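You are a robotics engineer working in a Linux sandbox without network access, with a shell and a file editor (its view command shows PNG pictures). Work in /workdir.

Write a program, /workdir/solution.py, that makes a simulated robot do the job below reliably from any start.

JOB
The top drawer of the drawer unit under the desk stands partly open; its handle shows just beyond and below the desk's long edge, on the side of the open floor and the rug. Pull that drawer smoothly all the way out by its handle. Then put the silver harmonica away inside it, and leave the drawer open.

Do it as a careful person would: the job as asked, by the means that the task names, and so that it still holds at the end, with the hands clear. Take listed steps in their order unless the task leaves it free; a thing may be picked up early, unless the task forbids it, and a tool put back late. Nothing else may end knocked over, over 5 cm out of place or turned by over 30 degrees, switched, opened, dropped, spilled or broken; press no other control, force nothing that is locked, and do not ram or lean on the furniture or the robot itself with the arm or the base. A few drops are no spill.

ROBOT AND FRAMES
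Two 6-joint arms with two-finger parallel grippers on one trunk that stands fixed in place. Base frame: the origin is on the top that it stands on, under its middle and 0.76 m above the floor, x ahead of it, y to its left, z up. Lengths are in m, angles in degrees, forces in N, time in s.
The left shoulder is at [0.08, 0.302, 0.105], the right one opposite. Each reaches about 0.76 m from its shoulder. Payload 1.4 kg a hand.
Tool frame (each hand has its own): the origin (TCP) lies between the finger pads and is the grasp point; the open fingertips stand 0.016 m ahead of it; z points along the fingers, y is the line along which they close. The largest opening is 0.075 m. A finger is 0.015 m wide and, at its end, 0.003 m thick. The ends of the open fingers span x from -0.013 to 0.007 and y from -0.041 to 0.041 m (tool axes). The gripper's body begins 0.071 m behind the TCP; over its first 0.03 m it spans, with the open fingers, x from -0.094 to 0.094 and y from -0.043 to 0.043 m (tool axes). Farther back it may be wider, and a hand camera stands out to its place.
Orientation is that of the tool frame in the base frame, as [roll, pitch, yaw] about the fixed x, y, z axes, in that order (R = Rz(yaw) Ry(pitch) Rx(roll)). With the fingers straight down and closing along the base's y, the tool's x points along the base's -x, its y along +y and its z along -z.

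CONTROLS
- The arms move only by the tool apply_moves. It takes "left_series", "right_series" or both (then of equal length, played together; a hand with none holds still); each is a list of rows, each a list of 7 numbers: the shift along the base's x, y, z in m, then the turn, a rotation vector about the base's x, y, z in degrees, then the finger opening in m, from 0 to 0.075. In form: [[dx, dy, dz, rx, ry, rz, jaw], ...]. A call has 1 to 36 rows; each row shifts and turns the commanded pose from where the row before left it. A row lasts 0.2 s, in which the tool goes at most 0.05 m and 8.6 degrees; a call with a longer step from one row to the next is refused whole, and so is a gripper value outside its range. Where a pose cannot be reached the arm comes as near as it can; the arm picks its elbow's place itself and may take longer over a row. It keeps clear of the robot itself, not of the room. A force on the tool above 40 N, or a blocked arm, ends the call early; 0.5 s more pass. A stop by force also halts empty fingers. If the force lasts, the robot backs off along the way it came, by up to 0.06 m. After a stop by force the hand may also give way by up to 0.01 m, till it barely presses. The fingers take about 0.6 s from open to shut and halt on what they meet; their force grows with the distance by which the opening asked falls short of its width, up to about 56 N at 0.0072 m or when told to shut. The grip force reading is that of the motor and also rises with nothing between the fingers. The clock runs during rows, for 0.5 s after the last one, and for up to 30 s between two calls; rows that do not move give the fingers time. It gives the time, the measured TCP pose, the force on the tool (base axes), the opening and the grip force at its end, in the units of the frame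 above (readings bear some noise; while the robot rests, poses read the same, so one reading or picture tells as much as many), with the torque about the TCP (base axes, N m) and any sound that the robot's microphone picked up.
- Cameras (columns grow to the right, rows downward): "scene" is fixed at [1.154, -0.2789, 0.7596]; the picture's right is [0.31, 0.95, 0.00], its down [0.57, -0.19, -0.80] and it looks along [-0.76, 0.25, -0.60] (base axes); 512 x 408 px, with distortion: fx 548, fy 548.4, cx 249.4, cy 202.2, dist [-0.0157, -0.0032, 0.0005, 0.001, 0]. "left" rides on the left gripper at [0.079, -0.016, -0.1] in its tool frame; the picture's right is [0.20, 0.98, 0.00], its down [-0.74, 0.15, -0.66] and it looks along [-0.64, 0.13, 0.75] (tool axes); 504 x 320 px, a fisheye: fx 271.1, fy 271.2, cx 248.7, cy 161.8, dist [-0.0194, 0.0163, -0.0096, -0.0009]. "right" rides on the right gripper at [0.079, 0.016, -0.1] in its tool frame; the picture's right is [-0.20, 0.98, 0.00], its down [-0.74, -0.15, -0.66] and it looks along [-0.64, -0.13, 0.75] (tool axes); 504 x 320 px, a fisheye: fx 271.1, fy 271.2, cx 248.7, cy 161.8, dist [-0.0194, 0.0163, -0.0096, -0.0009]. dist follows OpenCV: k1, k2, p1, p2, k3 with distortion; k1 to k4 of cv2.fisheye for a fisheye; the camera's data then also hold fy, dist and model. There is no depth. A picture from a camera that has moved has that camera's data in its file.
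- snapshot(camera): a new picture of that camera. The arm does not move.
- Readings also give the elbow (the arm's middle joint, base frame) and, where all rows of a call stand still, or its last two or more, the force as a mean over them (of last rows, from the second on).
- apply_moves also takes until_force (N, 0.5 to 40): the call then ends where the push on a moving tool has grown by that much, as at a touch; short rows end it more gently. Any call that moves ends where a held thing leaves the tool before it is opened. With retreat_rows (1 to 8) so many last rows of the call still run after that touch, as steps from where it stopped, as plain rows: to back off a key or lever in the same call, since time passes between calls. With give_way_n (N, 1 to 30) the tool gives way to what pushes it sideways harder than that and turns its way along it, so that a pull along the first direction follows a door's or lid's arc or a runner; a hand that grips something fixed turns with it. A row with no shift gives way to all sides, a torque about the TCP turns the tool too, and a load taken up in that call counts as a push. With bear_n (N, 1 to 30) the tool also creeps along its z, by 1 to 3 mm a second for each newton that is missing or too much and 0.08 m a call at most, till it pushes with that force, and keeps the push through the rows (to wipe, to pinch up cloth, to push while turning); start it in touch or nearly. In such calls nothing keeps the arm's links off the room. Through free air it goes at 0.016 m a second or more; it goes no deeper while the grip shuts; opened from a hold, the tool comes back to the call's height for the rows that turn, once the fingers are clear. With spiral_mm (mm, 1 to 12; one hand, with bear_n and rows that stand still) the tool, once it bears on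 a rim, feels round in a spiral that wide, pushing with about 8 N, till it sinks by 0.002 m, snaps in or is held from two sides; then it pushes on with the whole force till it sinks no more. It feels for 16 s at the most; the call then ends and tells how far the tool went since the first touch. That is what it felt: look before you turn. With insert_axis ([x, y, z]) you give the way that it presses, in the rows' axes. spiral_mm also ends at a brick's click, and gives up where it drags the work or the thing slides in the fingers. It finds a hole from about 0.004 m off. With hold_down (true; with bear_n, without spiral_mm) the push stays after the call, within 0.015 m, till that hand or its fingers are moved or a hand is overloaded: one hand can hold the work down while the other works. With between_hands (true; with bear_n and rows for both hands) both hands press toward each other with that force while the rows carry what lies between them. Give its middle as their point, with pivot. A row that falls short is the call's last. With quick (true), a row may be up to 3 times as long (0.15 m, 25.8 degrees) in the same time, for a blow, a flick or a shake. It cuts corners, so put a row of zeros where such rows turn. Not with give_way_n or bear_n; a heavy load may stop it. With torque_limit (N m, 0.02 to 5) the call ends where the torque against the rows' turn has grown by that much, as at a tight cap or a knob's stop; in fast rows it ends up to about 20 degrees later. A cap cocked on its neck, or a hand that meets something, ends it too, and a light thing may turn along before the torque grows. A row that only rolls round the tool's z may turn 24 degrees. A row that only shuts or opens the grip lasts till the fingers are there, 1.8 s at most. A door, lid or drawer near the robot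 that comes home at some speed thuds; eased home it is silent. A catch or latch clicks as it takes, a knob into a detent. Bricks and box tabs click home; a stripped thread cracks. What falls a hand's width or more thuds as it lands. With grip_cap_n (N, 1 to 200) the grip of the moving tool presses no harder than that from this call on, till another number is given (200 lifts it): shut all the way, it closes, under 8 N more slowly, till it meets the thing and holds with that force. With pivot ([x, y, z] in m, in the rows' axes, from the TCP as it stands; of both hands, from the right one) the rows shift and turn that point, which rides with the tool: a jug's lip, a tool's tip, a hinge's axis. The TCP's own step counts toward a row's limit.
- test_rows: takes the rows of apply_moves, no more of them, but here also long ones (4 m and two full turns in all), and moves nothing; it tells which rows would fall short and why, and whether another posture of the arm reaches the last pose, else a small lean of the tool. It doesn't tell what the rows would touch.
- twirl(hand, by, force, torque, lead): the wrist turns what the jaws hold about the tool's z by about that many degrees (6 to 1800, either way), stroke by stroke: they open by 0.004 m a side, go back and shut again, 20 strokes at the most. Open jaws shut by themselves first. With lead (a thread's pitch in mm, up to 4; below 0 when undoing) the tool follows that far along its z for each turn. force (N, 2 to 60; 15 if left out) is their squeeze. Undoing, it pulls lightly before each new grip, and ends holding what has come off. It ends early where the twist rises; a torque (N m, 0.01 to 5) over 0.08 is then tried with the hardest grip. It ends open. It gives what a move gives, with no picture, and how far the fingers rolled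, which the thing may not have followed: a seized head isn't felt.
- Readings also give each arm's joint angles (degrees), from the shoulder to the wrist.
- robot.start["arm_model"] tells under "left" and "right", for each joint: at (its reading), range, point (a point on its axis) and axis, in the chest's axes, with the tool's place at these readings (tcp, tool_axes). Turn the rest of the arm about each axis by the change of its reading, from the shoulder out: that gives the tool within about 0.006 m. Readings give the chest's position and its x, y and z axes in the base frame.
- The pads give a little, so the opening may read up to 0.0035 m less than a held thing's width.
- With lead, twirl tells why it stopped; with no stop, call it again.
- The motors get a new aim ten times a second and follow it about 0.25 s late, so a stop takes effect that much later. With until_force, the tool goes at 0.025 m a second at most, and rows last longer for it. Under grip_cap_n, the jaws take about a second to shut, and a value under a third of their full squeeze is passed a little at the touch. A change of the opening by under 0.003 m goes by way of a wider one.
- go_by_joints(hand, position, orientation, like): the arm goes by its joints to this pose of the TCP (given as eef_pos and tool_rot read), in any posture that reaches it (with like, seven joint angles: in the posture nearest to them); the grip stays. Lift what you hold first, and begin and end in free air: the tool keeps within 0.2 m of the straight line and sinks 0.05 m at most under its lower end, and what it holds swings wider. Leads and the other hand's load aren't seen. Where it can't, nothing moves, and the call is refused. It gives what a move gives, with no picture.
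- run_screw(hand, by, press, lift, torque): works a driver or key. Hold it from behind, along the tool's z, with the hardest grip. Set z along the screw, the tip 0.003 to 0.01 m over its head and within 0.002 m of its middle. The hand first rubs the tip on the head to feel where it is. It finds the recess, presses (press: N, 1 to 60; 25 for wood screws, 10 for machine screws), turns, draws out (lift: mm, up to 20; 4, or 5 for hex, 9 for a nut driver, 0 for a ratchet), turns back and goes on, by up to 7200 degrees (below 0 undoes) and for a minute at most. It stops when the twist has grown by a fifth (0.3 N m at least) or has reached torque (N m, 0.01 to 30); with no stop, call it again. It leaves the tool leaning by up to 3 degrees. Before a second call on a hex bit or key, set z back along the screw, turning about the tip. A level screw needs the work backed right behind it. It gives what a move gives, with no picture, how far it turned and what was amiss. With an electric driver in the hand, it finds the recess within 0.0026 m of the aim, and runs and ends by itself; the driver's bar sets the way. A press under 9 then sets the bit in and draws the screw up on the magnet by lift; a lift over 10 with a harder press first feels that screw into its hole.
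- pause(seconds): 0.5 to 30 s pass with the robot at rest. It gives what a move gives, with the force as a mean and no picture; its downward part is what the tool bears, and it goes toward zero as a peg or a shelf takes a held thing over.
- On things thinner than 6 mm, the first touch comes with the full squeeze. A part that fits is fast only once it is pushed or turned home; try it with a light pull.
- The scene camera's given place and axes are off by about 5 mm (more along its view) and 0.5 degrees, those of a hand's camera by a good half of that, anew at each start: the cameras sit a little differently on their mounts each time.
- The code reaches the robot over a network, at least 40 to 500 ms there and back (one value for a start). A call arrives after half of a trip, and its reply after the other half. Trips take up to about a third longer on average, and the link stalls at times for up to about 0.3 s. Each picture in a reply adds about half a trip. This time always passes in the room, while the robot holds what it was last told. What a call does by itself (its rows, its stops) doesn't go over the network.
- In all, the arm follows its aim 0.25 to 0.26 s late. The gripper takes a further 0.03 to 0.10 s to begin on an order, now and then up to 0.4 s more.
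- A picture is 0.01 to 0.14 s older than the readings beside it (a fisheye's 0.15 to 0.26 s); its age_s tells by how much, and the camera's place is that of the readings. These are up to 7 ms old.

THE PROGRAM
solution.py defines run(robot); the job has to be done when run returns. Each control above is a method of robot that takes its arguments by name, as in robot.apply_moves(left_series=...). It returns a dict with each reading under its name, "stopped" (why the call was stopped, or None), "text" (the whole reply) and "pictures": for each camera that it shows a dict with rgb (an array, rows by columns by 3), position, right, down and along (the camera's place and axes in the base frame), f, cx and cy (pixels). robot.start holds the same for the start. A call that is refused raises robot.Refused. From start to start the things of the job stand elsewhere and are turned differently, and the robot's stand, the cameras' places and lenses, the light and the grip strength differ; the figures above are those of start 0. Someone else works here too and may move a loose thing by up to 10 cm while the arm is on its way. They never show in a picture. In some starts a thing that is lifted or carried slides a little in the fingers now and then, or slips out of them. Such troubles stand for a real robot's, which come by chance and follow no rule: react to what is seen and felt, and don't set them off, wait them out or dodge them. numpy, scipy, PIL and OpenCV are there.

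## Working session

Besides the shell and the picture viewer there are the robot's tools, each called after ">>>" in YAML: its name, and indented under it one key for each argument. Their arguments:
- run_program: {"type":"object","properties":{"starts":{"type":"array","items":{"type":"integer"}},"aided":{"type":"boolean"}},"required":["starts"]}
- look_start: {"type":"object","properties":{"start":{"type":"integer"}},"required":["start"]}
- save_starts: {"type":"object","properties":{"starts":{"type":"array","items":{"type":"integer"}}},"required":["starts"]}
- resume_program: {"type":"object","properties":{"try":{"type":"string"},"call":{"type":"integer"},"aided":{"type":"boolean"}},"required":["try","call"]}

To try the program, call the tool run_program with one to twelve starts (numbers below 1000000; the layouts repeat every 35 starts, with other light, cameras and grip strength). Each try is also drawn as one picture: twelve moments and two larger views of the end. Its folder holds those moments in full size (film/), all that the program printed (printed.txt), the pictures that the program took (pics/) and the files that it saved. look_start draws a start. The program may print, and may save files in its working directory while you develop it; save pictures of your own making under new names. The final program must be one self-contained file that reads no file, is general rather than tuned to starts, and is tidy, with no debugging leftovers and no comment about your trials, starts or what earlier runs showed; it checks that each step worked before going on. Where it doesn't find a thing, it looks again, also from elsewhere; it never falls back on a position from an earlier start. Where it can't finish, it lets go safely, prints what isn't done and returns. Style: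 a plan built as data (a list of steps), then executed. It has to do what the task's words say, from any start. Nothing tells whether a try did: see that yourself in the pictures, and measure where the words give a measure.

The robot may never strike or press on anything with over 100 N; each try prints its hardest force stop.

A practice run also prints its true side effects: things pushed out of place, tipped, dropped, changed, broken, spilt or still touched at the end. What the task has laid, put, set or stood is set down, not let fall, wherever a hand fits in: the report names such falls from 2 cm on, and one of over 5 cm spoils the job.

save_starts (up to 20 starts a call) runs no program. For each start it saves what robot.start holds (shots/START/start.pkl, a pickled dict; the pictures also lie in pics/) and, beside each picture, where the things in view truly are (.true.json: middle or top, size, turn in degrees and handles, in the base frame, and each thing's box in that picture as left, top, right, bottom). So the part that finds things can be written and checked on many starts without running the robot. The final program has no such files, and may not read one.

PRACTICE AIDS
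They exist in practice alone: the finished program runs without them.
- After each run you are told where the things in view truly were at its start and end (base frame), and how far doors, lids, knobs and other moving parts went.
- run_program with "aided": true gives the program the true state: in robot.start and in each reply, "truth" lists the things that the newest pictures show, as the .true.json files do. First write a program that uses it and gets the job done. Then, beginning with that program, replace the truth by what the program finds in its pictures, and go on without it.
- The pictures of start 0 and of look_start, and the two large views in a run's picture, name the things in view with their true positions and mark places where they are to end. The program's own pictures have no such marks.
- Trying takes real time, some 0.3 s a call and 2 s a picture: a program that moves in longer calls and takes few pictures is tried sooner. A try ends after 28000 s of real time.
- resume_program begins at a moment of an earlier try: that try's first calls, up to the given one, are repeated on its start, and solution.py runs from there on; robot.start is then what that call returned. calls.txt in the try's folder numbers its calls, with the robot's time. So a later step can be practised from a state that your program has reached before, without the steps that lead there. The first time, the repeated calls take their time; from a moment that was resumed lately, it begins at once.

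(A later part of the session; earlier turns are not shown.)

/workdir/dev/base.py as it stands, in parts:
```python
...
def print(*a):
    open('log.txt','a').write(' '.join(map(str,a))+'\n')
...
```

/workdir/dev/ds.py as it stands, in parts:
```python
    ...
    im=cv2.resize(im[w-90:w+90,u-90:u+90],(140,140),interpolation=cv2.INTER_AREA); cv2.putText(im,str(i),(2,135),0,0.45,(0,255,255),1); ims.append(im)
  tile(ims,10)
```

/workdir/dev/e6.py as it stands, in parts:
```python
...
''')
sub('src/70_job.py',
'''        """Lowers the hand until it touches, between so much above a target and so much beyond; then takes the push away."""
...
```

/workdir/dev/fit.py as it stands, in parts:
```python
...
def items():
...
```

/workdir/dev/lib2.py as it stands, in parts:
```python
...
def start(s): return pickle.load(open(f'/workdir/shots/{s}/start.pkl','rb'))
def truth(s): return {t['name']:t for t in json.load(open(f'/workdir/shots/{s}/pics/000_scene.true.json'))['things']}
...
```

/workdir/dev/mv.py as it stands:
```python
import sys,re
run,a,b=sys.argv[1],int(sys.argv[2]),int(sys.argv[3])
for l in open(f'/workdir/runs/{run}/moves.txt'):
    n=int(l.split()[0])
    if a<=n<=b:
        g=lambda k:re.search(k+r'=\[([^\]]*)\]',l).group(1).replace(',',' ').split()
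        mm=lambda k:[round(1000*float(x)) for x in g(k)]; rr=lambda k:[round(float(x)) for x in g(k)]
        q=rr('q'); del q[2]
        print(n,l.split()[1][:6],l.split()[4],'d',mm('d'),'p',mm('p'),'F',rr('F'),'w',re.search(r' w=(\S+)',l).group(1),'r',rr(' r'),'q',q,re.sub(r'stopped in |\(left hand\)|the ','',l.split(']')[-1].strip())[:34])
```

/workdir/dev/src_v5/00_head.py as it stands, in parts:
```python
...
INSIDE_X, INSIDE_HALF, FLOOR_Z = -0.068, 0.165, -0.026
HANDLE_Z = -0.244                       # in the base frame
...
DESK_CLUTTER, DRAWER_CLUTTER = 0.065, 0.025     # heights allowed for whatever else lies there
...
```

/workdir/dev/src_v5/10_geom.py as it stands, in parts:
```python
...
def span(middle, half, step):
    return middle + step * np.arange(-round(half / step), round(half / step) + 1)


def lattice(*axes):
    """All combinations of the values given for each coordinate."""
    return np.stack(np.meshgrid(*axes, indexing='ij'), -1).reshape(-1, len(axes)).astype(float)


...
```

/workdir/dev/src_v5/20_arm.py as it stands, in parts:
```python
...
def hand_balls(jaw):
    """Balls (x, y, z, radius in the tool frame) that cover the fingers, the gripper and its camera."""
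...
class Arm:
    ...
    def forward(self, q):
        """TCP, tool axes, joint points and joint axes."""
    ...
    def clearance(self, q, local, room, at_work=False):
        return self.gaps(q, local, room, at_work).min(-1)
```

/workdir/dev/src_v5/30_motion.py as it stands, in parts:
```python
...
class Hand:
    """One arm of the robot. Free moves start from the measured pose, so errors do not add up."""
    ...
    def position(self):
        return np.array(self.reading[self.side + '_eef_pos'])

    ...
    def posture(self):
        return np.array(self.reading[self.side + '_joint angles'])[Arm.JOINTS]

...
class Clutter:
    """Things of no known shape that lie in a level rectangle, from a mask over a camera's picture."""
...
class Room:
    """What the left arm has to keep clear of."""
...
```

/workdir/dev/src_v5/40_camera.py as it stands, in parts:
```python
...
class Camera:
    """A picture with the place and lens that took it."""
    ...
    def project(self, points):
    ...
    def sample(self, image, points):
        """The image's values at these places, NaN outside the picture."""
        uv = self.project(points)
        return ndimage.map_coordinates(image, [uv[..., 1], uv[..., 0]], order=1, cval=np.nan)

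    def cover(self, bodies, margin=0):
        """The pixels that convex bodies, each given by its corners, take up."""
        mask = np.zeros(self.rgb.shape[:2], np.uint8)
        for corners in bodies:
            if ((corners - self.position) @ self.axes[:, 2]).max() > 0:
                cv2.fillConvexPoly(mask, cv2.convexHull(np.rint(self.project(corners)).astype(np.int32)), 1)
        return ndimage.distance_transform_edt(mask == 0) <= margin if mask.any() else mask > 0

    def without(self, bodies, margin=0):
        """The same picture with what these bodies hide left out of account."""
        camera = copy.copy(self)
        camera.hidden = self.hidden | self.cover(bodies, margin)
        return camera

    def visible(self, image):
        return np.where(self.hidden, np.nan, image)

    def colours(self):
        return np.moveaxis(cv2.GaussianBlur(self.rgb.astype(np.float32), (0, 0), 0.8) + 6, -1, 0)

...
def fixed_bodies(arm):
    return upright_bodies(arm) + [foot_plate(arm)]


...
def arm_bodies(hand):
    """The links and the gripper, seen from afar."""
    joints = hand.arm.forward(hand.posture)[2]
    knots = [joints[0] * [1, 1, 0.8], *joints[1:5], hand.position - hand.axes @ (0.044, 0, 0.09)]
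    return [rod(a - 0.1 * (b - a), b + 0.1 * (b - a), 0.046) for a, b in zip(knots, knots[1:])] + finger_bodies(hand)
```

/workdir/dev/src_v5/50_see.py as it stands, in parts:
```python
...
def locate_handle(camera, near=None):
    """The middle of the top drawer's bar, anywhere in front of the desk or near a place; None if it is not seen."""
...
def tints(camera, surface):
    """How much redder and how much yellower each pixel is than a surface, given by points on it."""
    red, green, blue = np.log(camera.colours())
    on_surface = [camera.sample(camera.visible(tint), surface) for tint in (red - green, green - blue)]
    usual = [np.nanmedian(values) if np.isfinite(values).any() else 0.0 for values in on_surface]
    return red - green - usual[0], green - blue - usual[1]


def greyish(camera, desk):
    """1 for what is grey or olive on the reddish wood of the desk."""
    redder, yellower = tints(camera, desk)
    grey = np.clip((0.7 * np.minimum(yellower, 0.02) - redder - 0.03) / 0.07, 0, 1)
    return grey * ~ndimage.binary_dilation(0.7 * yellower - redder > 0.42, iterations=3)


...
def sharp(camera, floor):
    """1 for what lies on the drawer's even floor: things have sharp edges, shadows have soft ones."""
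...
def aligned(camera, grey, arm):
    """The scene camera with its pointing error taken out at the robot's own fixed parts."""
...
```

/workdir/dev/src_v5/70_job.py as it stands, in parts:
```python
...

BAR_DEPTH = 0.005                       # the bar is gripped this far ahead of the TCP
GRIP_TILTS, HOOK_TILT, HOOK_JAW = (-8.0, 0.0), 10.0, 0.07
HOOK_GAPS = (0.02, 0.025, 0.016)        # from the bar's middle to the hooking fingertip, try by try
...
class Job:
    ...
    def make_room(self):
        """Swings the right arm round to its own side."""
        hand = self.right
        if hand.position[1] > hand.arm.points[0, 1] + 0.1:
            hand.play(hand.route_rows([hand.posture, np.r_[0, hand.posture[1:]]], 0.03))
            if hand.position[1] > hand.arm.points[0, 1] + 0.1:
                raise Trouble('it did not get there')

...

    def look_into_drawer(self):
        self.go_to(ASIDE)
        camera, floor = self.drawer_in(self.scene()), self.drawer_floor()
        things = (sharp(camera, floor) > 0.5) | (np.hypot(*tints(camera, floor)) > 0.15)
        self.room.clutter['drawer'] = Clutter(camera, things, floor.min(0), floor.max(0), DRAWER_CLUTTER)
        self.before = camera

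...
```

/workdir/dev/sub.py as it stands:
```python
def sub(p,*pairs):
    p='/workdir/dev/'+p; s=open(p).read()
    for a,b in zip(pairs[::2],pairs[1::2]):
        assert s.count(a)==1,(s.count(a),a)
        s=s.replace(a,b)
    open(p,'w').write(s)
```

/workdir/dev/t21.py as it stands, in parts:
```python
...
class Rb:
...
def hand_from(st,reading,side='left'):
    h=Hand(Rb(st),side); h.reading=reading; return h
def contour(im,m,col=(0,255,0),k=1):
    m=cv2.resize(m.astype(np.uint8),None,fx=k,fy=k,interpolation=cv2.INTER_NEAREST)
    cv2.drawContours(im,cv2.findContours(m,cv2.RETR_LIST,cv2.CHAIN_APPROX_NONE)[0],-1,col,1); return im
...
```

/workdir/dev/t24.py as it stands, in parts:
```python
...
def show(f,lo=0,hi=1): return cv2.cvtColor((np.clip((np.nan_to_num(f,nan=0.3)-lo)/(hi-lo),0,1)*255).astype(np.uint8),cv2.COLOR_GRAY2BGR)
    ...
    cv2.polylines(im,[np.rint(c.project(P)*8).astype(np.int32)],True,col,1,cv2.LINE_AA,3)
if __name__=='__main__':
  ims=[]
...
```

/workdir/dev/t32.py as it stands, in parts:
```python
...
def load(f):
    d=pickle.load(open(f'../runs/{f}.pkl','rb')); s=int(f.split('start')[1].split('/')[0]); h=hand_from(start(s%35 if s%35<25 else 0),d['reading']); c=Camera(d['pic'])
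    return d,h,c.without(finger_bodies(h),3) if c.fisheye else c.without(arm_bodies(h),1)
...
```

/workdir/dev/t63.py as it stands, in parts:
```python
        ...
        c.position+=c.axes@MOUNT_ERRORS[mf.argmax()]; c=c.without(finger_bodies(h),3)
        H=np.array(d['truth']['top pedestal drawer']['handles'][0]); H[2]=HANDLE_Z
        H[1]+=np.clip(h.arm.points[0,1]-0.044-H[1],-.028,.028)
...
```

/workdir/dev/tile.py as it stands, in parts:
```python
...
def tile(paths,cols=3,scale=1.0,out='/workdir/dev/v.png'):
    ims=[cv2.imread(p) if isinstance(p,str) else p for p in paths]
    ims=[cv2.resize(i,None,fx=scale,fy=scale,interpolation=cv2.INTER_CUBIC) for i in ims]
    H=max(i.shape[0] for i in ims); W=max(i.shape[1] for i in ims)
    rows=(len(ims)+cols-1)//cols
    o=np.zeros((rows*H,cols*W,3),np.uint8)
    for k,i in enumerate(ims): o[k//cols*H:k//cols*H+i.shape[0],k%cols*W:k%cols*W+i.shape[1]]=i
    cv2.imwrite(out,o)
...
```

View /workdir/dev/v.png

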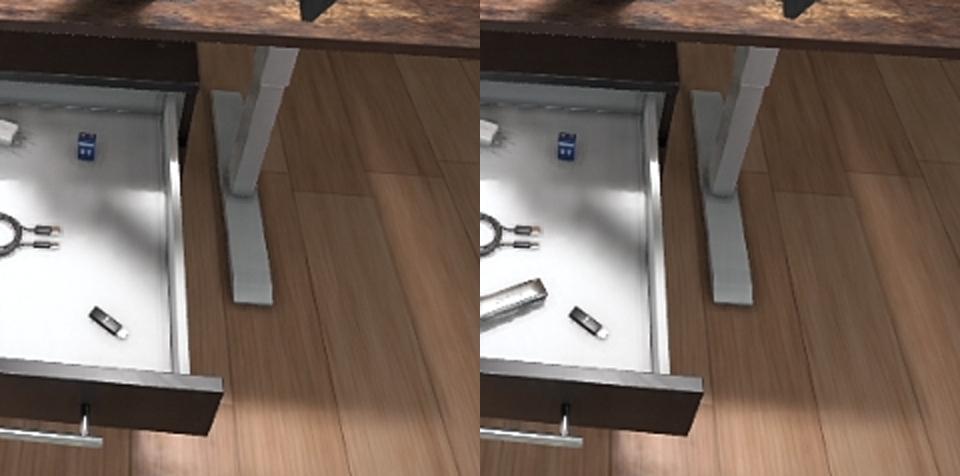

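```bash
cd /workdir/dev; cat > t67.py <<'E'
from t24 import *
def pic(f):
    j=json.load(open(f+'.json')); j['rgb']=cv2.imread(f+'.png')[:,:,::-1].copy(); return j
if __name__=='__main__':
    c=Camera(pic('../runs/032_start160/pics/044_scene')); c2=Camera(pic('../runs/032_start160/pics/076_scene'))
    H=locate_handle(c,np.array([.573,.22,HANDLE_Z])); print(H)
    floor=H+lattice(span(-0.29,0.208,0.008),span(0,0.152,0.008),FLOOR_Z)
    s=sharp(c,floor); t=np.hypot(*tints(c,floor)); things=(s>0.5)|(t>0.15)
    cl=Clutter(c,things,floor.min(0),floor.max(0),DRAWER_CLUTTER)
    u,v=c.project(H+[-.136,-.1,FLOOR_Z+.01]).astype(int); print(c.rgb[v,u],t[v,u])
    ims=[cv2.resize(im[190:400,130:340],None,fx=1.6,fy=1.6,interpolation=cv2.INTER_CUBIC) for im in (gam(c2.rgb,1),show(s),show(t,0,.15))]
    ims.append(cv2.resize(show(cl.free,0,10),(336,336),interpolation=cv2.INTER_NEAREST))
    tile(ims,4)
E
python3 t67.py
```

```text
[ 0.5748  0.2092 -0.244 ]
[254 237 255] 0.09224575
```

View /workdir/dev/v.png

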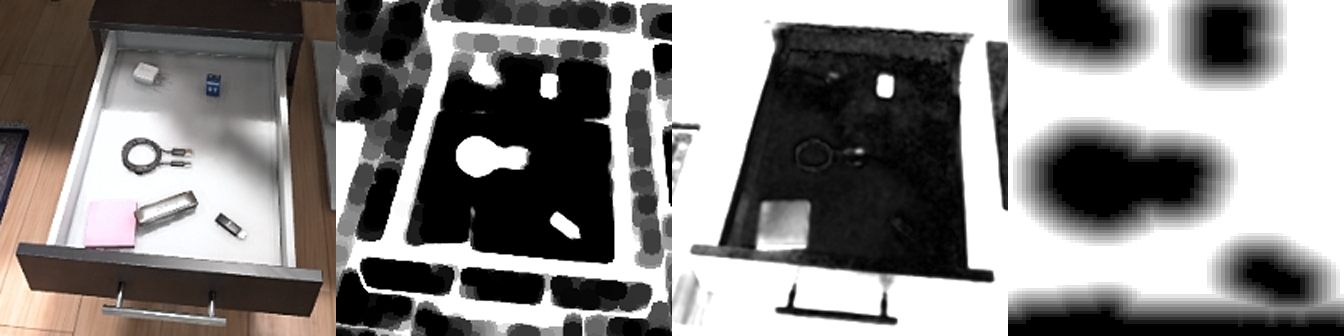

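```bash
cd /workdir/dev; cat > t68.py <<'E'
from t32 import *
from t67 import pic
import glob
C=[]
for f in sorted(glob.glob('../runs/0[23][0-9]_*/s*_scene.pkl')):
    d=pickle.load(open(f,'rb'))
    if d['tag']=='look_into_drawer': C.append((f[8:-4],Camera(d['pic']),np.array(d['truth']['top pedestal drawer']['handles'][0])))
C.append(('160',Camera(pic('../runs/032_start160/pics/044_scene')),np.array([.573,.22,-.244])))
R=[]
for n,c,H in C:
    H=locate_handle(c,H); floor=H+lattice(span(-0.29,0.208,0.008),span(0,0.152,0.008),FLOOR_Z)
    t=np.hypot(*tints(c,floor)); ts=ndimage.uniform_filter(t,3)
    notes=c.sample(t,H+lattice(span(-.136,.024,.008),span(-.1,.024,.008),FLOOR_Z+.01))
    bare=c.sample(t,H+lattice(span(-.28,.07,.006),span(.09,.05,.006),FLOOR_Z))
    out=[]
    for thr in (0.15,0.06):
        cl=Clutter(c,(sharp(c,floor)>0.5)|(t>thr),floor.min(0),floor.max(0),DRAWER_CLUTTER); out.append((cl.free==0).mean())
    R.append((np.percentile(notes,20),np.percentile(bare,97),*out))
R=np.array(R); print(len(R))
print('notes',np.sort(R[:,0])[:8].round(3)); print('bare',np.sort(R[:,1])[-8:].round(3)); print('cover',np.percentile(R[:,2],[0,50,100]).round(2),np.percentile(R[:,3],[0,50,90,100]).round(2))
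E
python3 t68.py
```

```text
56
notes [0.051 0.052 0.056 0.056 0.072 0.077 0.078 0.104]
bare [0.027 0.027 0.028 0.028 0.039 0.044 0.048 0.051]
cover [0.1  0.19 0.43] [0.14 0.21 0.25 0.45]
```

```bash
cd /workdir/dev; sed -i 's/for thr in (0.15,0.06)/for thr in (0.06,0.045)/' t68.py; cat >> t68.py <<'E'
ims=[]
for i in list(np.argsort(-R[:,3])[:3])+list(np.argsort(R[:,0])[:2]):
    n,c,H=C[i]; H=locate_handle(c,H); floor=H+lattice(span(-0.29,0.208,0.008),span(0,0.152,0.008),FLOOR_Z)
    cl=Clutter(c,(sharp(c,floor)>0.5)|(np.hypot(*tints(c,floor))>0.045),floor.min(0),floor.max(0),DRAWER_CLUTTER)
    G=lattice(np.arange(floor[:,0].min(),floor[:,0].max(),.002),np.arange(floor[:,1].min(),floor[:,1].max(),.002),floor[0,2]); nx=len(np.unique(G[:,0]))
    im=np.stack([np.nan_to_num(c.sample(c.rgb[:,:,k].astype(float),G)).reshape(nx,-1) for k in (2,1,0)],-1).astype(np.uint8).copy()
    contour(im,cv2.resize((cl.free==0).astype(np.uint8),im.shape[1::-1],interpolation=cv2.INTER_NEAREST)); ims.append(im[:205,:150]); print(n)
tile(ims,5)
E
python3 t68.py
```

```text
56
notes [0.051 0.052 0.056 0.056 0.072 0.077 0.078 0.104]
bare [0.027 0.027 0.028 0.028 0.039 0.044 0.048 0.051]
cover [0.14 0.21 0.45] [0.15 0.22 0.32 0.47]
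024_start47/s037_scene
029_start113/s036_scene
023_start10/s036_scene
031_start117/s036_scene
031_start156/s036_scene
```

View /workdir/dev/v.png

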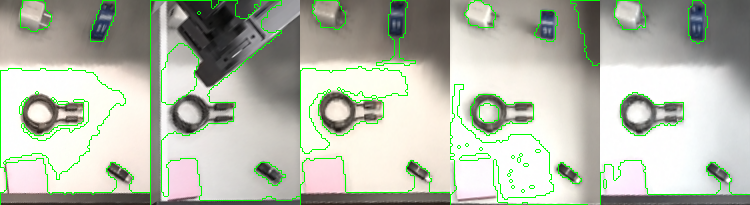

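```bash
cd /workdir/dev; python3 - <<'E'
from sub import sub
sub('src/70_job.py',
'''        things = (sharp(camera, floor) > 0.5) | (np.hypot(*tints(camera, floor)) > 0.15)
''','''        coloured = (np.hypot(*tints(camera, floor)) > 0.045) & (np.ptp(camera.colours(), axis=0) > 11)
        things = (sharp(camera, floor) > 0.5) | coloured | camera.hidden
''')
s=open('t68.py').read()
s=s.replace("(t>thr)","((t>thr)&(np.ptp(c.colours(),axis=0)>11))").replace("(np.hypot(*tints(c,floor))>0.045)","((np.hypot(*tints(c,floor))>0.045)&(np.ptp(c.colours(),axis=0)>11))").replace("np.argsort(-R[:,3])[:3]","np.argsort(-R[:,3])[:4]").replace("np.argsort(R[:,0])[:2]","np.argsort(R[:,0])[:6]").replace("tile(ims,5)","tile(ims,10)").replace("; print(n)","")
open('t68.py','w').write(s)
E
python3 t68.py; python3 - <<'E'
from t32 import *
d,h,c=load('029_start113/s036_scene'); print({k:v for k,v in d['reading'].items() if k in('right_eef_pos','left_eef_pos','right_joint angles')})
E
```

```text
56
notes [0.051 0.052 0.056 0.056 0.072 0.077 0.078 0.104]
bare [0.027 0.027 0.028 0.028 0.039 0.044 0.048 0.051]
cover [0.12 0.21 0.44] [0.12 0.22 0.25 0.44]
{'left_eef_pos': [0.2513, 0.5, 0.1314], 'right_eef_pos': [0.4892, -0.2651, 0.119], 'right_joint angles': [0.0, 33.5, 0.0, 62.3, 74.6, 90.0, 52.1]}
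```

View /workdir/dev/v.png

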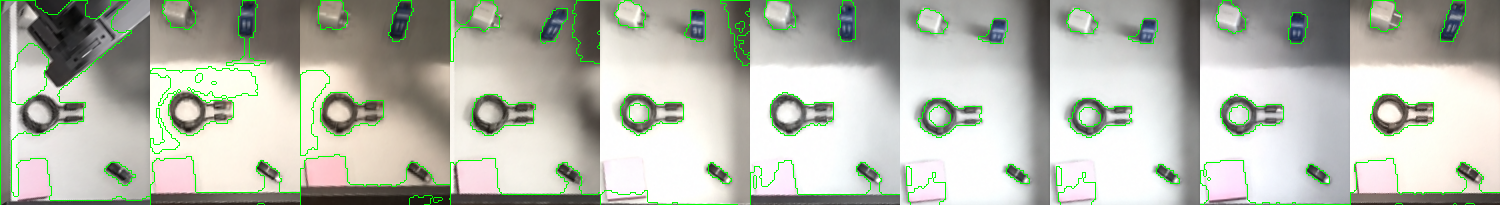

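```bash
cd /workdir/dev; sed -i 's/np.ptp(camera.colours(), axis=0) > 11)/np.ptp(camera.colours(), axis=0) > 8)/' src/70_job.py; cat > t69.py <<'E'
from t32 import *
R=[]
h0=Hand(Rb(start(8)),'left'); d,h,c=load('029_start113/s036_scene')
ims=[]
for s in range(25):
    st=start(s); c=Camera(st['pictures']['scene']); hh=hand_from(st,d['reading']); T=truth(s)
    H=np.array(T['top pedestal drawer']['handles'][0])+[.245,0,0]; c=c.without(arm_bodies(hh),1)
    floor=H+lattice(span(-0.29,0.208,0.008),span(0,0.152,0.008),FLOOR_Z)
    spots=H+lattice(span(-0.24,0.105,0.015),span(0,.12,.015),FLOOR_Z)
    hid=c.sample(c.hidden.astype(float),spots); hm=c.sample(c.hidden.astype(float),np.array([T['harmonica']['centre']]))
    print(s,c.position[:2].round(2),round(float(np.nanmean(hid)),2),round(float(np.isnan(hid).mean()),2),hm,end=' | ')
E
python3 t69.py
```

```text
0 [ 1.15 -0.28] 0.0 0.0 [0.] | 1 [0.83 0.04] 0.0 0.0 [0.] | 2 [1.16 0.33] 0.0 0.0 [0.] | 3 [0.93 0.25] 0.0 0.0 [0.] | 4 [0.91 0.11] 0.0 0.0 [0.] | 5 [ 1.25 -0.09] 0.0 0.0 [0.] | 6 [0.92 0.12] 0.0 0.0 [0.] | 7 [ 1.02 -0.02] 0.0 0.0 [0.] | 8 [0.85 0.14] 0.0 0.0 [0.] | 9 [1.21 0.42] 0.0 0.0 [0.] | 10 [0.96 0.09] 0.0 0.0 [0.] | 11 [ 0.99 -0.13] 0.0 0.0 [0.] | 12 [0.83 0.38] 0.0 0.0 [0.] | 13 [0.87 0.26] 0.0 0.0 [0.] | 14 [1.26 0.23] 0.0 0.0 [0.] | 15 [ 1.15 -0.33] 0.0 0.0 [0.] | 16 [ 0.71 -0.06] 0.0 0.0 [0.] | 17 [ 0.81 -0.01] 0.0 0.0 [0.] | 18 [0.84 0.02] 0.0 0.0 [0.] | 19 [1.26 0.31] 0.0 0.0 [0.] | 20 [ 0.89 -0.18] 0.0 0.0 [0.] | 21 [0.89 0.14] 0.0 0.0 [0.] | 22 [0.91 0.01] 0.0 0.0 [0.] | 23 [0.77 0.22] 0.0 0.0 [0.] | 24 [1.34 0.5 ] 0.0 0.0 [0.] | 
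```

```bash
cd /workdir/dev; cat > t70.py <<'E'
from t32 import *
d,h,c=load('029_start113/s036_scene'); print(c.position,d['pic'].get('age_s'))
r=hand_from(start(8),d['reading'],'right'); im=gam(c.rgb,.8); contour(im,c.cover(arm_bodies(h))); contour(im,c.cover(arm_bodies(r)),(0,255,255))
d2,h2,c2=load('029_start113/s039_scene')
tile([im,gam(c2.rgb,.8)],2)
E
ls ../runs/029_start113/*scene.pkl | xargs -n1 basename | tr '\n' ' '; python3 t70.py; cd ..; python3 dev/mv.py 029_start113 32 40
```

```text
s002_scene.pkl s030_scene.pkl s036_scene.pkl s039_scene.pkl s068_scene.pkl [ 0.8815 -0.6721  0.5251] 0.084
32 ease_t n=13 d [0, 0, 108] p [519, 199, -138] F [0, -1, -1] w 0.0696 r [-172, 0, -91] q [8, 54, 88, 29, 92, 97] 
35 look_i n=20 d [-270, 301, 268] p [251, 500, 131] F [2, 2, 1] w 0.0696 r [-180, 15, -130] q [-46, -3, 106, 63, 91, 4] 
38 find_h n=3 d [-1, 0, -2] p [248, 499, 130] F [2, 2, 1] w 0.0696 r [180, 15, -130] q [-47, -4, 106, 63, 91, 3] 
```

View /workdir/dev/v.png

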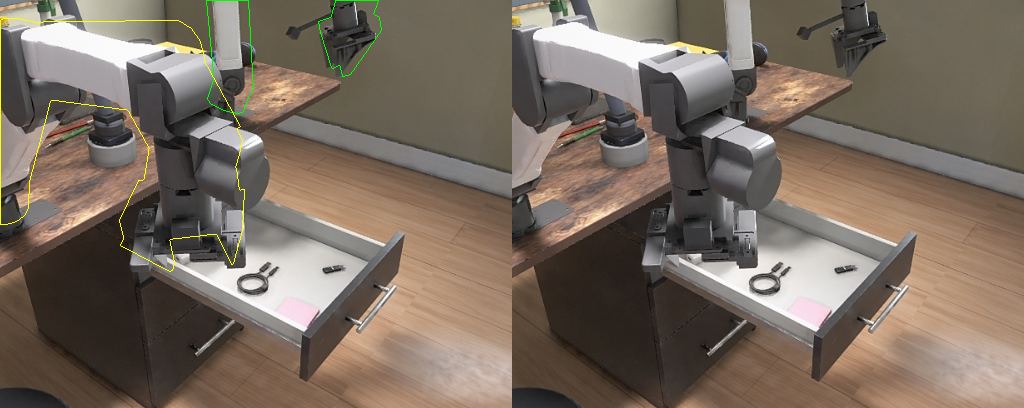

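```bash
cd /workdir/dev; cat > t71.py <<'E'
from t32 import *
import glob
S={}
for r in sorted(glob.glob('../runs/0[1-3][0-9]_*/')):
    s=int(r.split('start')[1][:-1]); fs=sorted(glob.glob(r+'s*_scene.pkl'))
    if fs: S[s]=pickle.load(open(fs[0],'rb'))
work=np.vstack([lattice(span(0.03,.1,.02),span(.15,.13,.02),0),lattice(span(.38,.25,.03),span(.17,.15,.03),-.27)])
rows=[]
for s,d in S.items():
    c=Camera(d['pic']); r=hand_from(start(s%35),d['reading'],'right')
    rows.append((c.position[1],s,c.position.round(2),r.position.round(2),r.posture.round(0),round(float(np.nanmean(c.sample(c.cover(arm_bodies(r),8).astype(float),work))),2)))
rows.sort(key=lambda r:r[0]); print(len(rows))
for r in rows[:6]+rows[-3:]: print(*r[1:])
print([(r[1],r[-1]) for r in rows if r[-1]>0])
Q=np.array([Hand(Rb(start(s)),'right').posture for s in range(25)]); P=np.array([Hand(Rb(start(s)),'right').position for s in range(25)])
print(Q.min(0),Q.max(0),P.min(0),P.max(0)); print(Hand(Rb(start(0)),'right').arm.low,Hand(Rb(start(0)),'right').arm.high)
E
python3 t71.py
```

```text
52
113 [ 0.88 -0.67  0.53] [ 0.49 -0.26  0.12] [ 0. 33. 62. 75. 90. 52.] 0.42
124 [ 0.63 -0.46  0.48] [ 0.4  -0.27  0.13] [-0. 21. 80. 79. 90. 45.] 0.47
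55 [ 0.65 -0.38  0.69] [ 0.4  -0.3   0.13] [ 0. 25. 73. 82. 90.  0.] 0.0
44 [ 1.19 -0.33  0.76] [ 0.4  -0.3   0.13] [ 0. 25. 73. 82. 90.  0.] 0.0
15 [ 1.15 -0.33  0.74] [ 0.4  -0.3   0.13] [ 0. 25. 73. 82. 90.  1.] 0.0
0 [ 1.15 -0.28  0.76] [ 0.4  -0.3   0.13] [ 0. 25. 73. 82. 90.  0.] 0.0
112 [1.14 0.45 0.8 ] [ 0.4  -0.3   0.13] [ 0. 25. 73. 82. 90.  0.] 0.0
24 [1.34 0.5  1.1 ] [ 0.4  -0.3   0.13] [ 0. 25. 73. 82. 90.  0.] 0.0
83 [1.08 0.51 0.74] [ 0.4  -0.3   0.13] [ 0. 25. 73. 82. 90.  1.] 0.0
[(113, 0.42), (124, 0.47)]
[ 0.2 17.2 64.7 76.9 89.6  0.2] [51.3 31.8 85.7 83.1 89.8 51.2] [ 0.2665 -0.2978  0.1198] [0.4    0.0269 0.1314]
[-148.  -88.    2.  -88.    2. -118.] [173. 118. 175.  88. 178. 118.]
```

```bash
cd /workdir/dev; python3 - <<'E'
from sub import sub
sub('src/70_job.py',
'''        """Swings the right arm round to its own side."""
''','''        """Swings the right arm round to its own side, drawn in so that it hides little from the scene camera."""
''',
'''np.r_[0, hand.posture[1:]]''','''np.r_[PARKED, hand.posture[len(PARKED):]]''',
'''
BAR_DEPTH = 0.005 ''','''PARKED = (0, -5, 110, 74)               # the right arm's first joints when it is out of the way

BAR_DEPTH = 0.005 ''')
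E
cat > t72.py <<'E'
exec(open('t71.py').read().split('rows=[]')[0])
for s in (113,124,55,44):
    d=S[s]; c=Camera(d['pic']); r=hand_from(start(s%35),dict(d['reading']),'right')
    q=np.r_[PARKED,r.posture[4:]]; p,R,pts,_=r.arm.forward(q)
    r.reading['right_eef_pos']=p; r.reading['right_tool_rot']=Rot.from_matrix(R).as_euler('xyz',degrees=True); r.reading['right_joint angles']=np.insert(q,2,0)
    print(s,p,R[:,2].round(2),round(float(np.nanmean(c.sample(c.cover(arm_bodies(r),20).astype(float),work))),2))
for s in range(25):
    h=Hand(Rb(start(s)),'right')
    if h.position[1]>-0.2:
        q=np.linspace(h.posture,np.r_[PARKED,h.posture[4:]],20); p=h.arm.forward(q)[0]; print(s,'minz',p[:,2].min().round(3),'gap',h.arm.clearance(q,hand_balls(.075),Room()).min().round(3),end=' | ')
E
python3 t72.py; sed -n '/^ASIDE/,/^BAR_DEPTH/p' src/70_job.py; sh mk.sh devrun.py spy.py
```

```text
113 [ 0.2863 -0.2651  0.1218] [ 0.02  0.   -1.  ] 0.1
124 [ 0.2825 -0.2672  0.1221] [ 0.02  0.01 -1.  ] 0.05
55 [ 0.2696 -0.2988  0.1215] [ 0.02  0.01 -1.  ] 0.0
44 [ 0.2695 -0.2988  0.1215] [ 0.02  0.01 -1.  ] 0.0
3 minz 0.121 gap 0.097 | 8 minz 0.12 gap 0.098 | 12 minz 0.12 gap 0.097 | 17 minz 0.121 gap 0.1 | 19 minz 0.121 gap 0.101 | 21 minz 0.121 gap 0.097 | 23 minz 0.121 gap 0.097 | ASIDE = ((0.25, 0.5, 0.13), (50, -15))
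OVER_DRAWER = [((0.42, 0.17, 0.03), (90,)), ((0.45, 0.09, 0.03), (90,))]
OVER_DESK = [((0.16, 0.14, 0.11), (-150, -8)), ((0.02, 0.16, 0.11), (165, -8)), ((-0.08, 0.22, 0.12), (120, -8)),
             ((0.14, 0.15, 0.11), (-62, -8))]
PARKED = (0, -5, 110, 74)               # the right arm's first joints when it is out of the way

BAR_DEPTH = 0.005                       # the bar is gripped this far ahead of the TCP
```

>>> run_program:
  starts: [113,124,160]
  aided: true

```text
start 113: the program ran to its end; ended at 381 s after 141 calls; force stops 0; side effects: none; picture: runs/033_start113/film.png
truly, at the start (base frame, m): top pedestal drawer middle [0.087, 0.17, -0.257], slid to 0.21 (shut 0.0, open 0.455); harmonica middle [-0.057, 0.254, 0.011], turned -147.0 degrees; top pedestal drawer inside top [0.027, 0.17, -0.27], turned 90.0 degrees; memory stick middle [0.178, 0.257, -0.266], turned 145.0 degrees; sticky notes middle [0.192, 0.07, -0.265], turned 96.0 degrees; drive pedal middle [-0.18, 0.265, 0.018], turned 90.0 degrees; echo pedal middle [-0.18, 0.385, 0.018], turned 90.0 degrees
truly, at the end (base frame, m): top pedestal drawer middle [0.332, 0.17, -0.257], slid to 0.455 (shut 0.0, open 0.455); harmonica middle [0.361, 0.184, -0.255], turned 43.0 degrees; top pedestal drawer inside top [0.272, 0.17, -0.27], turned 90.0 degrees; echo pedal footswitch middle [-0.144, 0.385, 0.046], slid to -0.0 (shut 0.0, open 0.002); computer mouse middle [0.303, -0.693, 0.023], turned -172.0 degrees
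truly, parts that move: top pedestal drawer slides from 0 (shut) to 455 (open) mm: 210 at the start, 210 to 455 on the way, 455 at the end; forward arrow key slides from 0 (shut) to 2 (open) mm: -0 at the start, -0 to -0 on the way, -0 at the end; down arrow key slides from 0 (shut) to 2 (open) mm: -0 at the start, -0 to -0 on the way, -0 at the end; drive gain knob turns from 0 (shut) to 270 (open) degrees: 135 at the start, 135 to 135 on the way, 135 at the end; drive tone knob turns from 0 (shut) to 270 (open) degrees: 135 at the start, 135 to 135 on the way, 135 at the end; echo time knob turns from 0 (shut) to 270 (open) degrees: 135 at the start, 135 to 135 on the way, 135 at the end; echo mix knob turns from 0 (shut) to 270 (open) degrees: 135 at the start, 135 to 135 on the way, 135 at the end; drive pedal footswitch slides from 0 (shut) to 2 (open) mm: -0 at the start, -0 to -0 on the way, -0 at the end
Could not reach over the harmonica: it is not where it was seen before.
Could not reach over the harmonica: it is not where it was seen before.
Could not reach over the harmonica: it is not where it was seen before.
Could not reach over the harmonica: it is not where it was seen before.
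Could not reach over the harmonica: it is not where it was seen before.
Could not reach over the harmonica: it is not where it was seen before.
Could not reach over the harmonica: it is not where it was seen before.
Done: the drawer is all the way out and the harmonica lies in it.

start 124: the program ran to its end; ended at 251 s after 117 calls; force stops 0; side effects: none; picture: runs/033_start124/film.png
truly, at the start (base frame, m): top pedestal drawer middle [0.137, 0.12, -0.257], slid to 0.21 (shut 0.0, open 0.455); harmonica middle [-0.034, 0.137, 0.011], turned 16.0 degrees; top pedestal drawer inside top [0.077, 0.12, -0.27], turned 90.0 degrees; sticky notes middle [0.242, 0.02, -0.265], turned 96.0 degrees; memory stick middle [0.228, 0.207, -0.266], turned 145.0 degrees; pen middle [-0.11, -0.05, 0.005], turned -84.0 degrees; drive pedal footswitch middle [-0.094, 0.215, 0.046], slid to -0.0 (shut 0.0, open 0.002); coiled cable middle [0.109, 0.067, -0.263], turned 92.0 degrees; pencil middle [-0.15, -0.03, 0.004], turned -96.0 degrees
truly, at the end (base frame, m): top pedestal drawer middle [0.382, 0.12, -0.257], slid to 0.455 (shut 0.0, open 0.455); harmonica middle [0.375, 0.212, -0.256], turned 130.0 degrees; top pedestal drawer inside top [0.322, 0.12, -0.27], turned 90.0 degrees; echo pedal footswitch middle [-0.094, 0.335, 0.046], slid to -0.0 (shut 0.0, open 0.002); wireless headphones middle [-0.165, 0.57, 0.037], turned 100.0 degrees; echo pedal middle [-0.13, 0.335, 0.018], turned 90.0 degrees
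truly, parts that move: top pedestal drawer slides from 0 (shut) to 455 (open) mm: 210 at the start, 210 to 455 on the way, 455 at the end; drive pedal footswitch slides from 0 (shut) to 2 (open) mm: -0 at the start, -0 to -0 on the way, -0 at the end; echo pedal footswitch slides from 0 (shut) to 2 (open) mm: -0 at the start, -0 to -0 on the way, -0 at the end; echo mix knob turns from 0 (shut) to 270 (open) degrees: 135 at the start, 135 to 135 on the way, 135 at the end; drive gain knob turns from 0 (shut) to 270 (open) degrees: 135 at the start, 135 to 135 on the way, 135 at the end; drive tone knob turns from 0 (shut) to 270 (open) degrees: 135 at the start, 135 to 135 on the way, 135 at the end; echo time knob turns from 0 (shut) to 270 (open) degrees: 135 at the start, 135 to 135 on the way, 135 at the end; capo jaw turns from 0 (shut) to 25 (open) degrees: -0 at the start, -0 to -0 on the way, -0 at the end
Could not carry the harmonica into the drawer: the left arm was stopped (stopped in row 12 (left hand): the held thing left the tool; the commanded pose is now the measured one).
Could not carry the harmonica into the drawer: the left arm was stopped (stopped in row 19 (left hand): the held thing left the tool; the commanded pose is now the measured one).
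Done: the drawer is all the way out and the harmonica lies in it.

start 160: the program ran to its end; ended at 158 s after 73 calls; force stops 0; side effects: none; picture: runs/033_start160/film.png
truly, at the start (base frame, m): top pedestal drawer middle [0.087, 0.22, -0.257], slid to 0.21 (shut 0.0, open 0.455); harmonica middle [0.054, 0.114, 0.011], turned -139.0 degrees; top pedestal drawer inside top [0.027, 0.22, -0.27], turned 90.0 degrees; forward arrow key middle [0.435, -0.614, 0.009], slid to -0.0 (shut 0.0, open 0.002); down arrow key middle [0.453, -0.613, 0.009], slid to -0.0 (shut 0.0, open 0.002); back arrow key middle [0.471, -0.611, 0.009], slid to -0.0 (shut 0.0, open 0.002); menu key middle [0.49, -0.61, 0.009], slid to -0.0 (shut 0.0, open 0.002); second alt key middle [0.51, -0.608, 0.009], slid to -0.0 (shut 0.0, open 0.002); second shift key middle [0.443, -0.632, 0.01], slid to -0.0 (shut 0.0, open 0.002); up arrow key middle [0.468, -0.63, 0.01], slid to -0.0 (shut 0.0, open 0.002); slash key middle [0.487, -0.628, 0.01], slid to -0.0 (shut 0.0, open 0.002); full stop key middle [0.505, -0.627, 0.01], slid to -0.0 (shut 0.0, open 0.002); comma key middle [0.523, -0.626, 0.01], slid to -0.0 (shut 0.0, open 0.002); space key middle [0.57, -0.604, 0.009], slid to -0.0 (shut 0.0, open 0.002); enter key middle [0.449, -0.65, 0.012], slid to -0.0 (shut 0.0, open 0.002); computer mouse middle [0.303, -0.643, 0.023], turned -172.0 degrees
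truly, at the end (base frame, m): top pedestal drawer middle [0.332, 0.22, -0.257], slid to 0.455 (shut 0.0, open 0.455); harmonica middle [0.394, 0.24, -0.259], turned 16.0 degrees; top pedestal drawer inside top [0.272, 0.22, -0.27], turned 90.0 degrees; forward arrow key middle [0.435, -0.614, 0.009], slid to -0.0 (shut 0.0, open 0.002); down arrow key middle [0.453, -0.613, 0.009], slid to -0.0 (shut 0.0, open 0.002); back arrow key middle [0.471, -0.611, 0.009], slid to -0.0 (shut 0.0, open 0.002); menu key middle [0.49, -0.61, 0.009], slid to -0.0 (shut 0.0, open 0.002); second alt key middle [0.51, -0.608, 0.009], slid to -0.0 (shut 0.0, open 0.002); second shift key middle [0.443, -0.632, 0.01], slid to -0.0 (shut 0.0, open 0.002); up arrow key middle [0.468, -0.63, 0.01], slid to -0.0 (shut 0.0, open 0.002); slash key middle [0.487, -0.628, 0.01], slid to -0.0 (shut 0.0, open 0.002); full stop key middle [0.505, -0.627, 0.01], slid to -0.0 (shut 0.0, open 0.002); comma key middle [0.523, -0.626, 0.01], slid to -0.0 (shut 0.0, open 0.002); space key middle [0.57, -0.604, 0.009], slid to -0.0 (shut 0.0, open 0.002); enter key middle [0.449, -0.65, 0.012], slid to -0.0 (shut 0.0, open 0.002); computer mouse middle [0.303, -0.643, 0.023], turned -172.0 degrees
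truly, parts that move: top pedestal drawer slides from 0 (shut) to 455 (open) mm: 210 at the start, 210 to 455 on the way, 455 at the end; forward arrow key slides from 0 (shut) to 2 (open) mm: -0 at the start, -0 to -0 on the way, -0 at the end; down arrow key slides from 0 (shut) to 2 (open) mm: -0 at the start, -0 to -0 on the way, -0 at the end; back arrow key slides from 0 (shut) to 2 (open) mm: -0 at the start, -0 to -0 on the way, -0 at the end; menu key slides from 0 (shut) to 2 (open) mm: -0 at the start, -0 to -0 on the way, -0 at the end; second alt key slides from 0 (shut) to 2 (open) mm: -0 at the start, -0 to -0 on the way, -0 at the end; second shift key slides from 0 (shut) to 2 (open) mm: -0 at the start, -0 to -0 on the way, -0 at the end; up arrow key slides from 0 (shut) to 2 (open) mm: -0 at the start, -0 to -0 on the way, -0 at the end
Could not reach over the harmonica: it is not where it was seen before.
Done: the drawer is all the way out and the harmonica lies in it.
```

```bash
cd /workdir; python3 dev/brief.py 033 | cut -c1-520
```

```text
033_start113 : draw 234 False; F 3 0.94; F 1 0.95; draw 24 True; draw -3 True; F 3 0.95; <find_harmonica 36>; scene 39 err [-63 -93] -73 sc 2.47 @[-0.057, 0.254] -147.0; <hover 39>; G [180 0 0 0 0 0 0.015] gap [28]; fish 45 err [-21 -54] -76 sc 1.42
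   TROUBLE it is not where it was seen before; <find_harmonica 47>; scene 50 err [-65 -95] -73 sc 2.37; scene 50 err [-65 -95] -73 sc 2.37; scene 50 z -0.27 err [381 -139] 88 sc 1.25; <hover 50>; G [180 0 0 0 0 0 0.015] gap [27]; fish 54 err [-21 -54] -76 sc 1.34
   TROUBLE it is not where it was seen before; <find_harmonica 56>; scene 59 err [-19 -126] -68 sc 2.29; scene 59 err [-19 -126] -68 sc 2.29; scene 59 z -0.27 err [381 -139] 88 sc 1.25; <hover 59>; G [0 0 -11 0 0 -5.5 0.015] gap [24]; fish 64 err [5 -110] -62 sc 0.97
   TROUBLE it is not where it was seen before; <find_harmonica 66>; scene 70 err [-63 -94] -73 sc 2.18; scene 70 err [-63 -94] -73 sc 2.18; scene 70 z -0.27 err [381 -144] 86 sc 1.25; <hover 70>; G [180 0 0 0 0 0 0.015] gap [28]; fish 75 err [-22 -53] -75 sc 1.34
   TROUBLE it is not where it was seen before; <find_harmonica 77>; scene 80 err [57 -182] -80 sc 2.18; scene 80 err [57 -182] -80 sc 2.25; scene 80 z -0.27 err [381 -139] 88 sc 1.25; <hover 80>; G [0 0 11 0 0.03 5.5 0.015] gap [23]; fish 85 err [56 -226] -31 sc 1.8
   TROUBLE it is not where it was seen before; <find_harmonica 87>; scene 91 err [-17 -128] -68 sc 2.06; scene 91 err [-17 -128] -68 sc 2.06; scene 91 z -0.27 err [381 -139] 88 sc 1.25; <hover 91>; G [0 0 -11 0 0 -5.5 0.015] gap [24]; fish 96 err [8 -112] -64 sc 1.03
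   TROUBLE it is not where it was seen before; <find_harmonica 98>; scene 102 err [-63 -94] -73 sc 2.03; scene 102 err [-63 -94] -73 sc 2.03; scene 102 z -0.27 err [381 -139] 88 sc 1.25; <hover 102>; G [180 0 0 0 0 0 0.015] gap [28]; fish 107 err [-21 -53] -74 sc 1.35
   TROUBLE it is not where it was seen before; <find_harmonica 109>; scene 112 err [9 -23] 2 sc 1.99; scene 112 err [9 -23] 2 sc 1.99; scene 112 z -0.27 err [381 -139] 88 sc 1.25; <hover 112>; G [180 8 11 -7 -0.02 5.5 0.015] gap [12]; fish 118 err [-16 -1] 3 sc 2.24; G [180 16 -11 7 0 -5.5 0.015] gap [20]; fish 123 err [-21 -7] 4 sc 2.89; <pick 124>; fish 126 err [-22 -7] 2 sc 2.75; td [1 1 6]; w 0.0288; <carry 131>; best_spot [-210 15 -26] 225.0; w 0.029; <set_down 135>; td [0 1 8]; w 0.0275; <check 138>; scene 14
033_start124 : draw 174 False; F 2 0.91; F 2 0.92; draw 75 True; draw -2 True; F 3 0.92; <find_harmonica 36>; scene 39 err [3 -3] 1 sc 2.56 @[-0.034, 0.137] 16.0; <hover 39>; G [180 0 0 0 0 0 0.015] gap [21]; fish 45 err [-9 6] 3 sc 3.25; G [180 0 0 0 0 0 0.015] gap [21]; fish 49 err [-7 6] 6 sc 3.3; <pick 50>; fish 52 err [-7 5] 6 sc 3.23; td [-2 0 2]; w 0.0274; <carry 57>; best_spot [-270 90 -26] 135.0; STOP 59 LEFT TOOL
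   TROUBLE the left arm was stopped (LEFT TOOL; <find_harmonica 62>; scene 65 err [106 -183] -73 sc 1.89 @[-0.019, 0.151, 0.014] 26.0; scene 65 err [106 -183] -72 sc 1.88; scene 65 z -0.27 err [386 -76] -90 sc 1.24; fish 68 err [-14 -9] 3 sc 2.86; <hover 68>; G [180 0 11 0 0 5.5 0.015] gap [24]; fish 73 err [-6 6] 5 sc 3.04; G [180 0 11 0 0 5.5 0.015] gap [23]; fish 77 err [-5 5] 5 sc 2.86; <pick 78>; fish 80 err [-5 3] 5 sc 2.91; td [0 -1 1]; w 0.0204; <carry 85>; best_spot [-315 90 -26] 105.0; STOP 88 LEFT TOOL
   TROUBLE the left arm was stopped (LEFT TOOL; <find_harmonica 92>; scene 95 err [-255 -258] 13 sc 1.88 @[0.342, 0.227, -0.256] 120.0; scene 95 err [-255 -258] 13 sc 1.88; scene 95 z -0.27 err [-3 -1] -3 sc 2.34; <hover 95>; G [180 0 0 0 0 0 0.015] gap [25]; fish 100 z -0.27 err [-5 -2] 4 sc 2.21; <pick 101>; fish 103 z -0.27 err [-4 0] 5 sc 2.4; td [-1 2 -4]; w 0.0205; <carry 108>; best_spot [-255 90 -26] 135.0; w 0.0205; <set_down 111>; td [-1 0 -3]; w 0.0205; <check 114>; scene 117 z -0.27 err [-3 1] -2 sc 2.49
033_start160 : draw 235 False; F -1 0.94; F -2 0.95; draw 24 True; draw 0 True; F -1 0.94; <find_harmonica 36>; scene 39 err [5 -2] 0 sc 2.4 @[0.054, 0.114] -139.0; <hover 39>; G [180 0 -22 0 0.01 9 0.015] gap [27]; fish 44 err [52 36] -12 sc 1.52 @[-0.035, 0.104] -139.0
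   TROUBLE it is not where it was seen before; <find_harmonica 46>; scene 49 err [4 -2] -2 sc 2.35; scene 49 err [6 0] -1 sc 2.46; scene 49 z -0.27 err [526 110] 49 sc 1.22; <hover 49>; G [180 -16 -22 7 0.02 9 0.015] gap [19]; fish 55 err [7 2] 0 sc 2.95; <pick 56>; fish 58 err [8 1] 1 sc 2.8; td [1 0 2]; w 0.0276; <carry 63>; best_spot [-180 15 -26] 195.0; w 0.0276; <set_down 67>; td [2 0 0]; w 0.0279; <check 70>; scene 73 z -0.27 err [-4 6] -3 sc 2.95 @[0.394, 0.24, -0.259] 16.0; END 157.8
```

```bash
cd /workdir/dev; cat > t73.py <<'E'
from t32 import *
ims=[]
for f in ('033_start113/s039_scene','033_start124/s065_scene'):
    d,h,c=load(f); r=hand_from(start(8),d['reading'],'right'); c=c.without(arm_bodies(r),1)
    T=d['truth']; H=np.array(T['top pedestal drawer']['handles'][0]); edge=H[0]-.245-.15
    desk=lattice(np.arange(-0.16,edge-0.025,0.008),span(0.14,0.24,0.008),0)
    g0=greyish(c.without(fixed_bodies(h.arm),5),desk); a=aligned(c,g0,h.arm); print(a.centre-c.centre)
    g=greyish(a.without(fixed_bodies(h.arm),5),desk)
    im=gam(c.rgb,.8); contour(im,a.cover(fixed_bodies(h.arm))); contour(im,c.hidden,(0,255,255))
    u,v=c.project([0,.15,0]).astype(int); u=max(u,110); v=max(v,80)
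    for i in (im,show(a.visible(g))): ims.append(cv2.resize(i[v-80:v+70,u-110:u+110],None,fx=2.3,fy=2.3,interpolation=cv2.INTER_CUBIC))
tile(ims,2)
E
python3 t73.py
```

```text
[-1. -2.]
[ 2. -6.]
```

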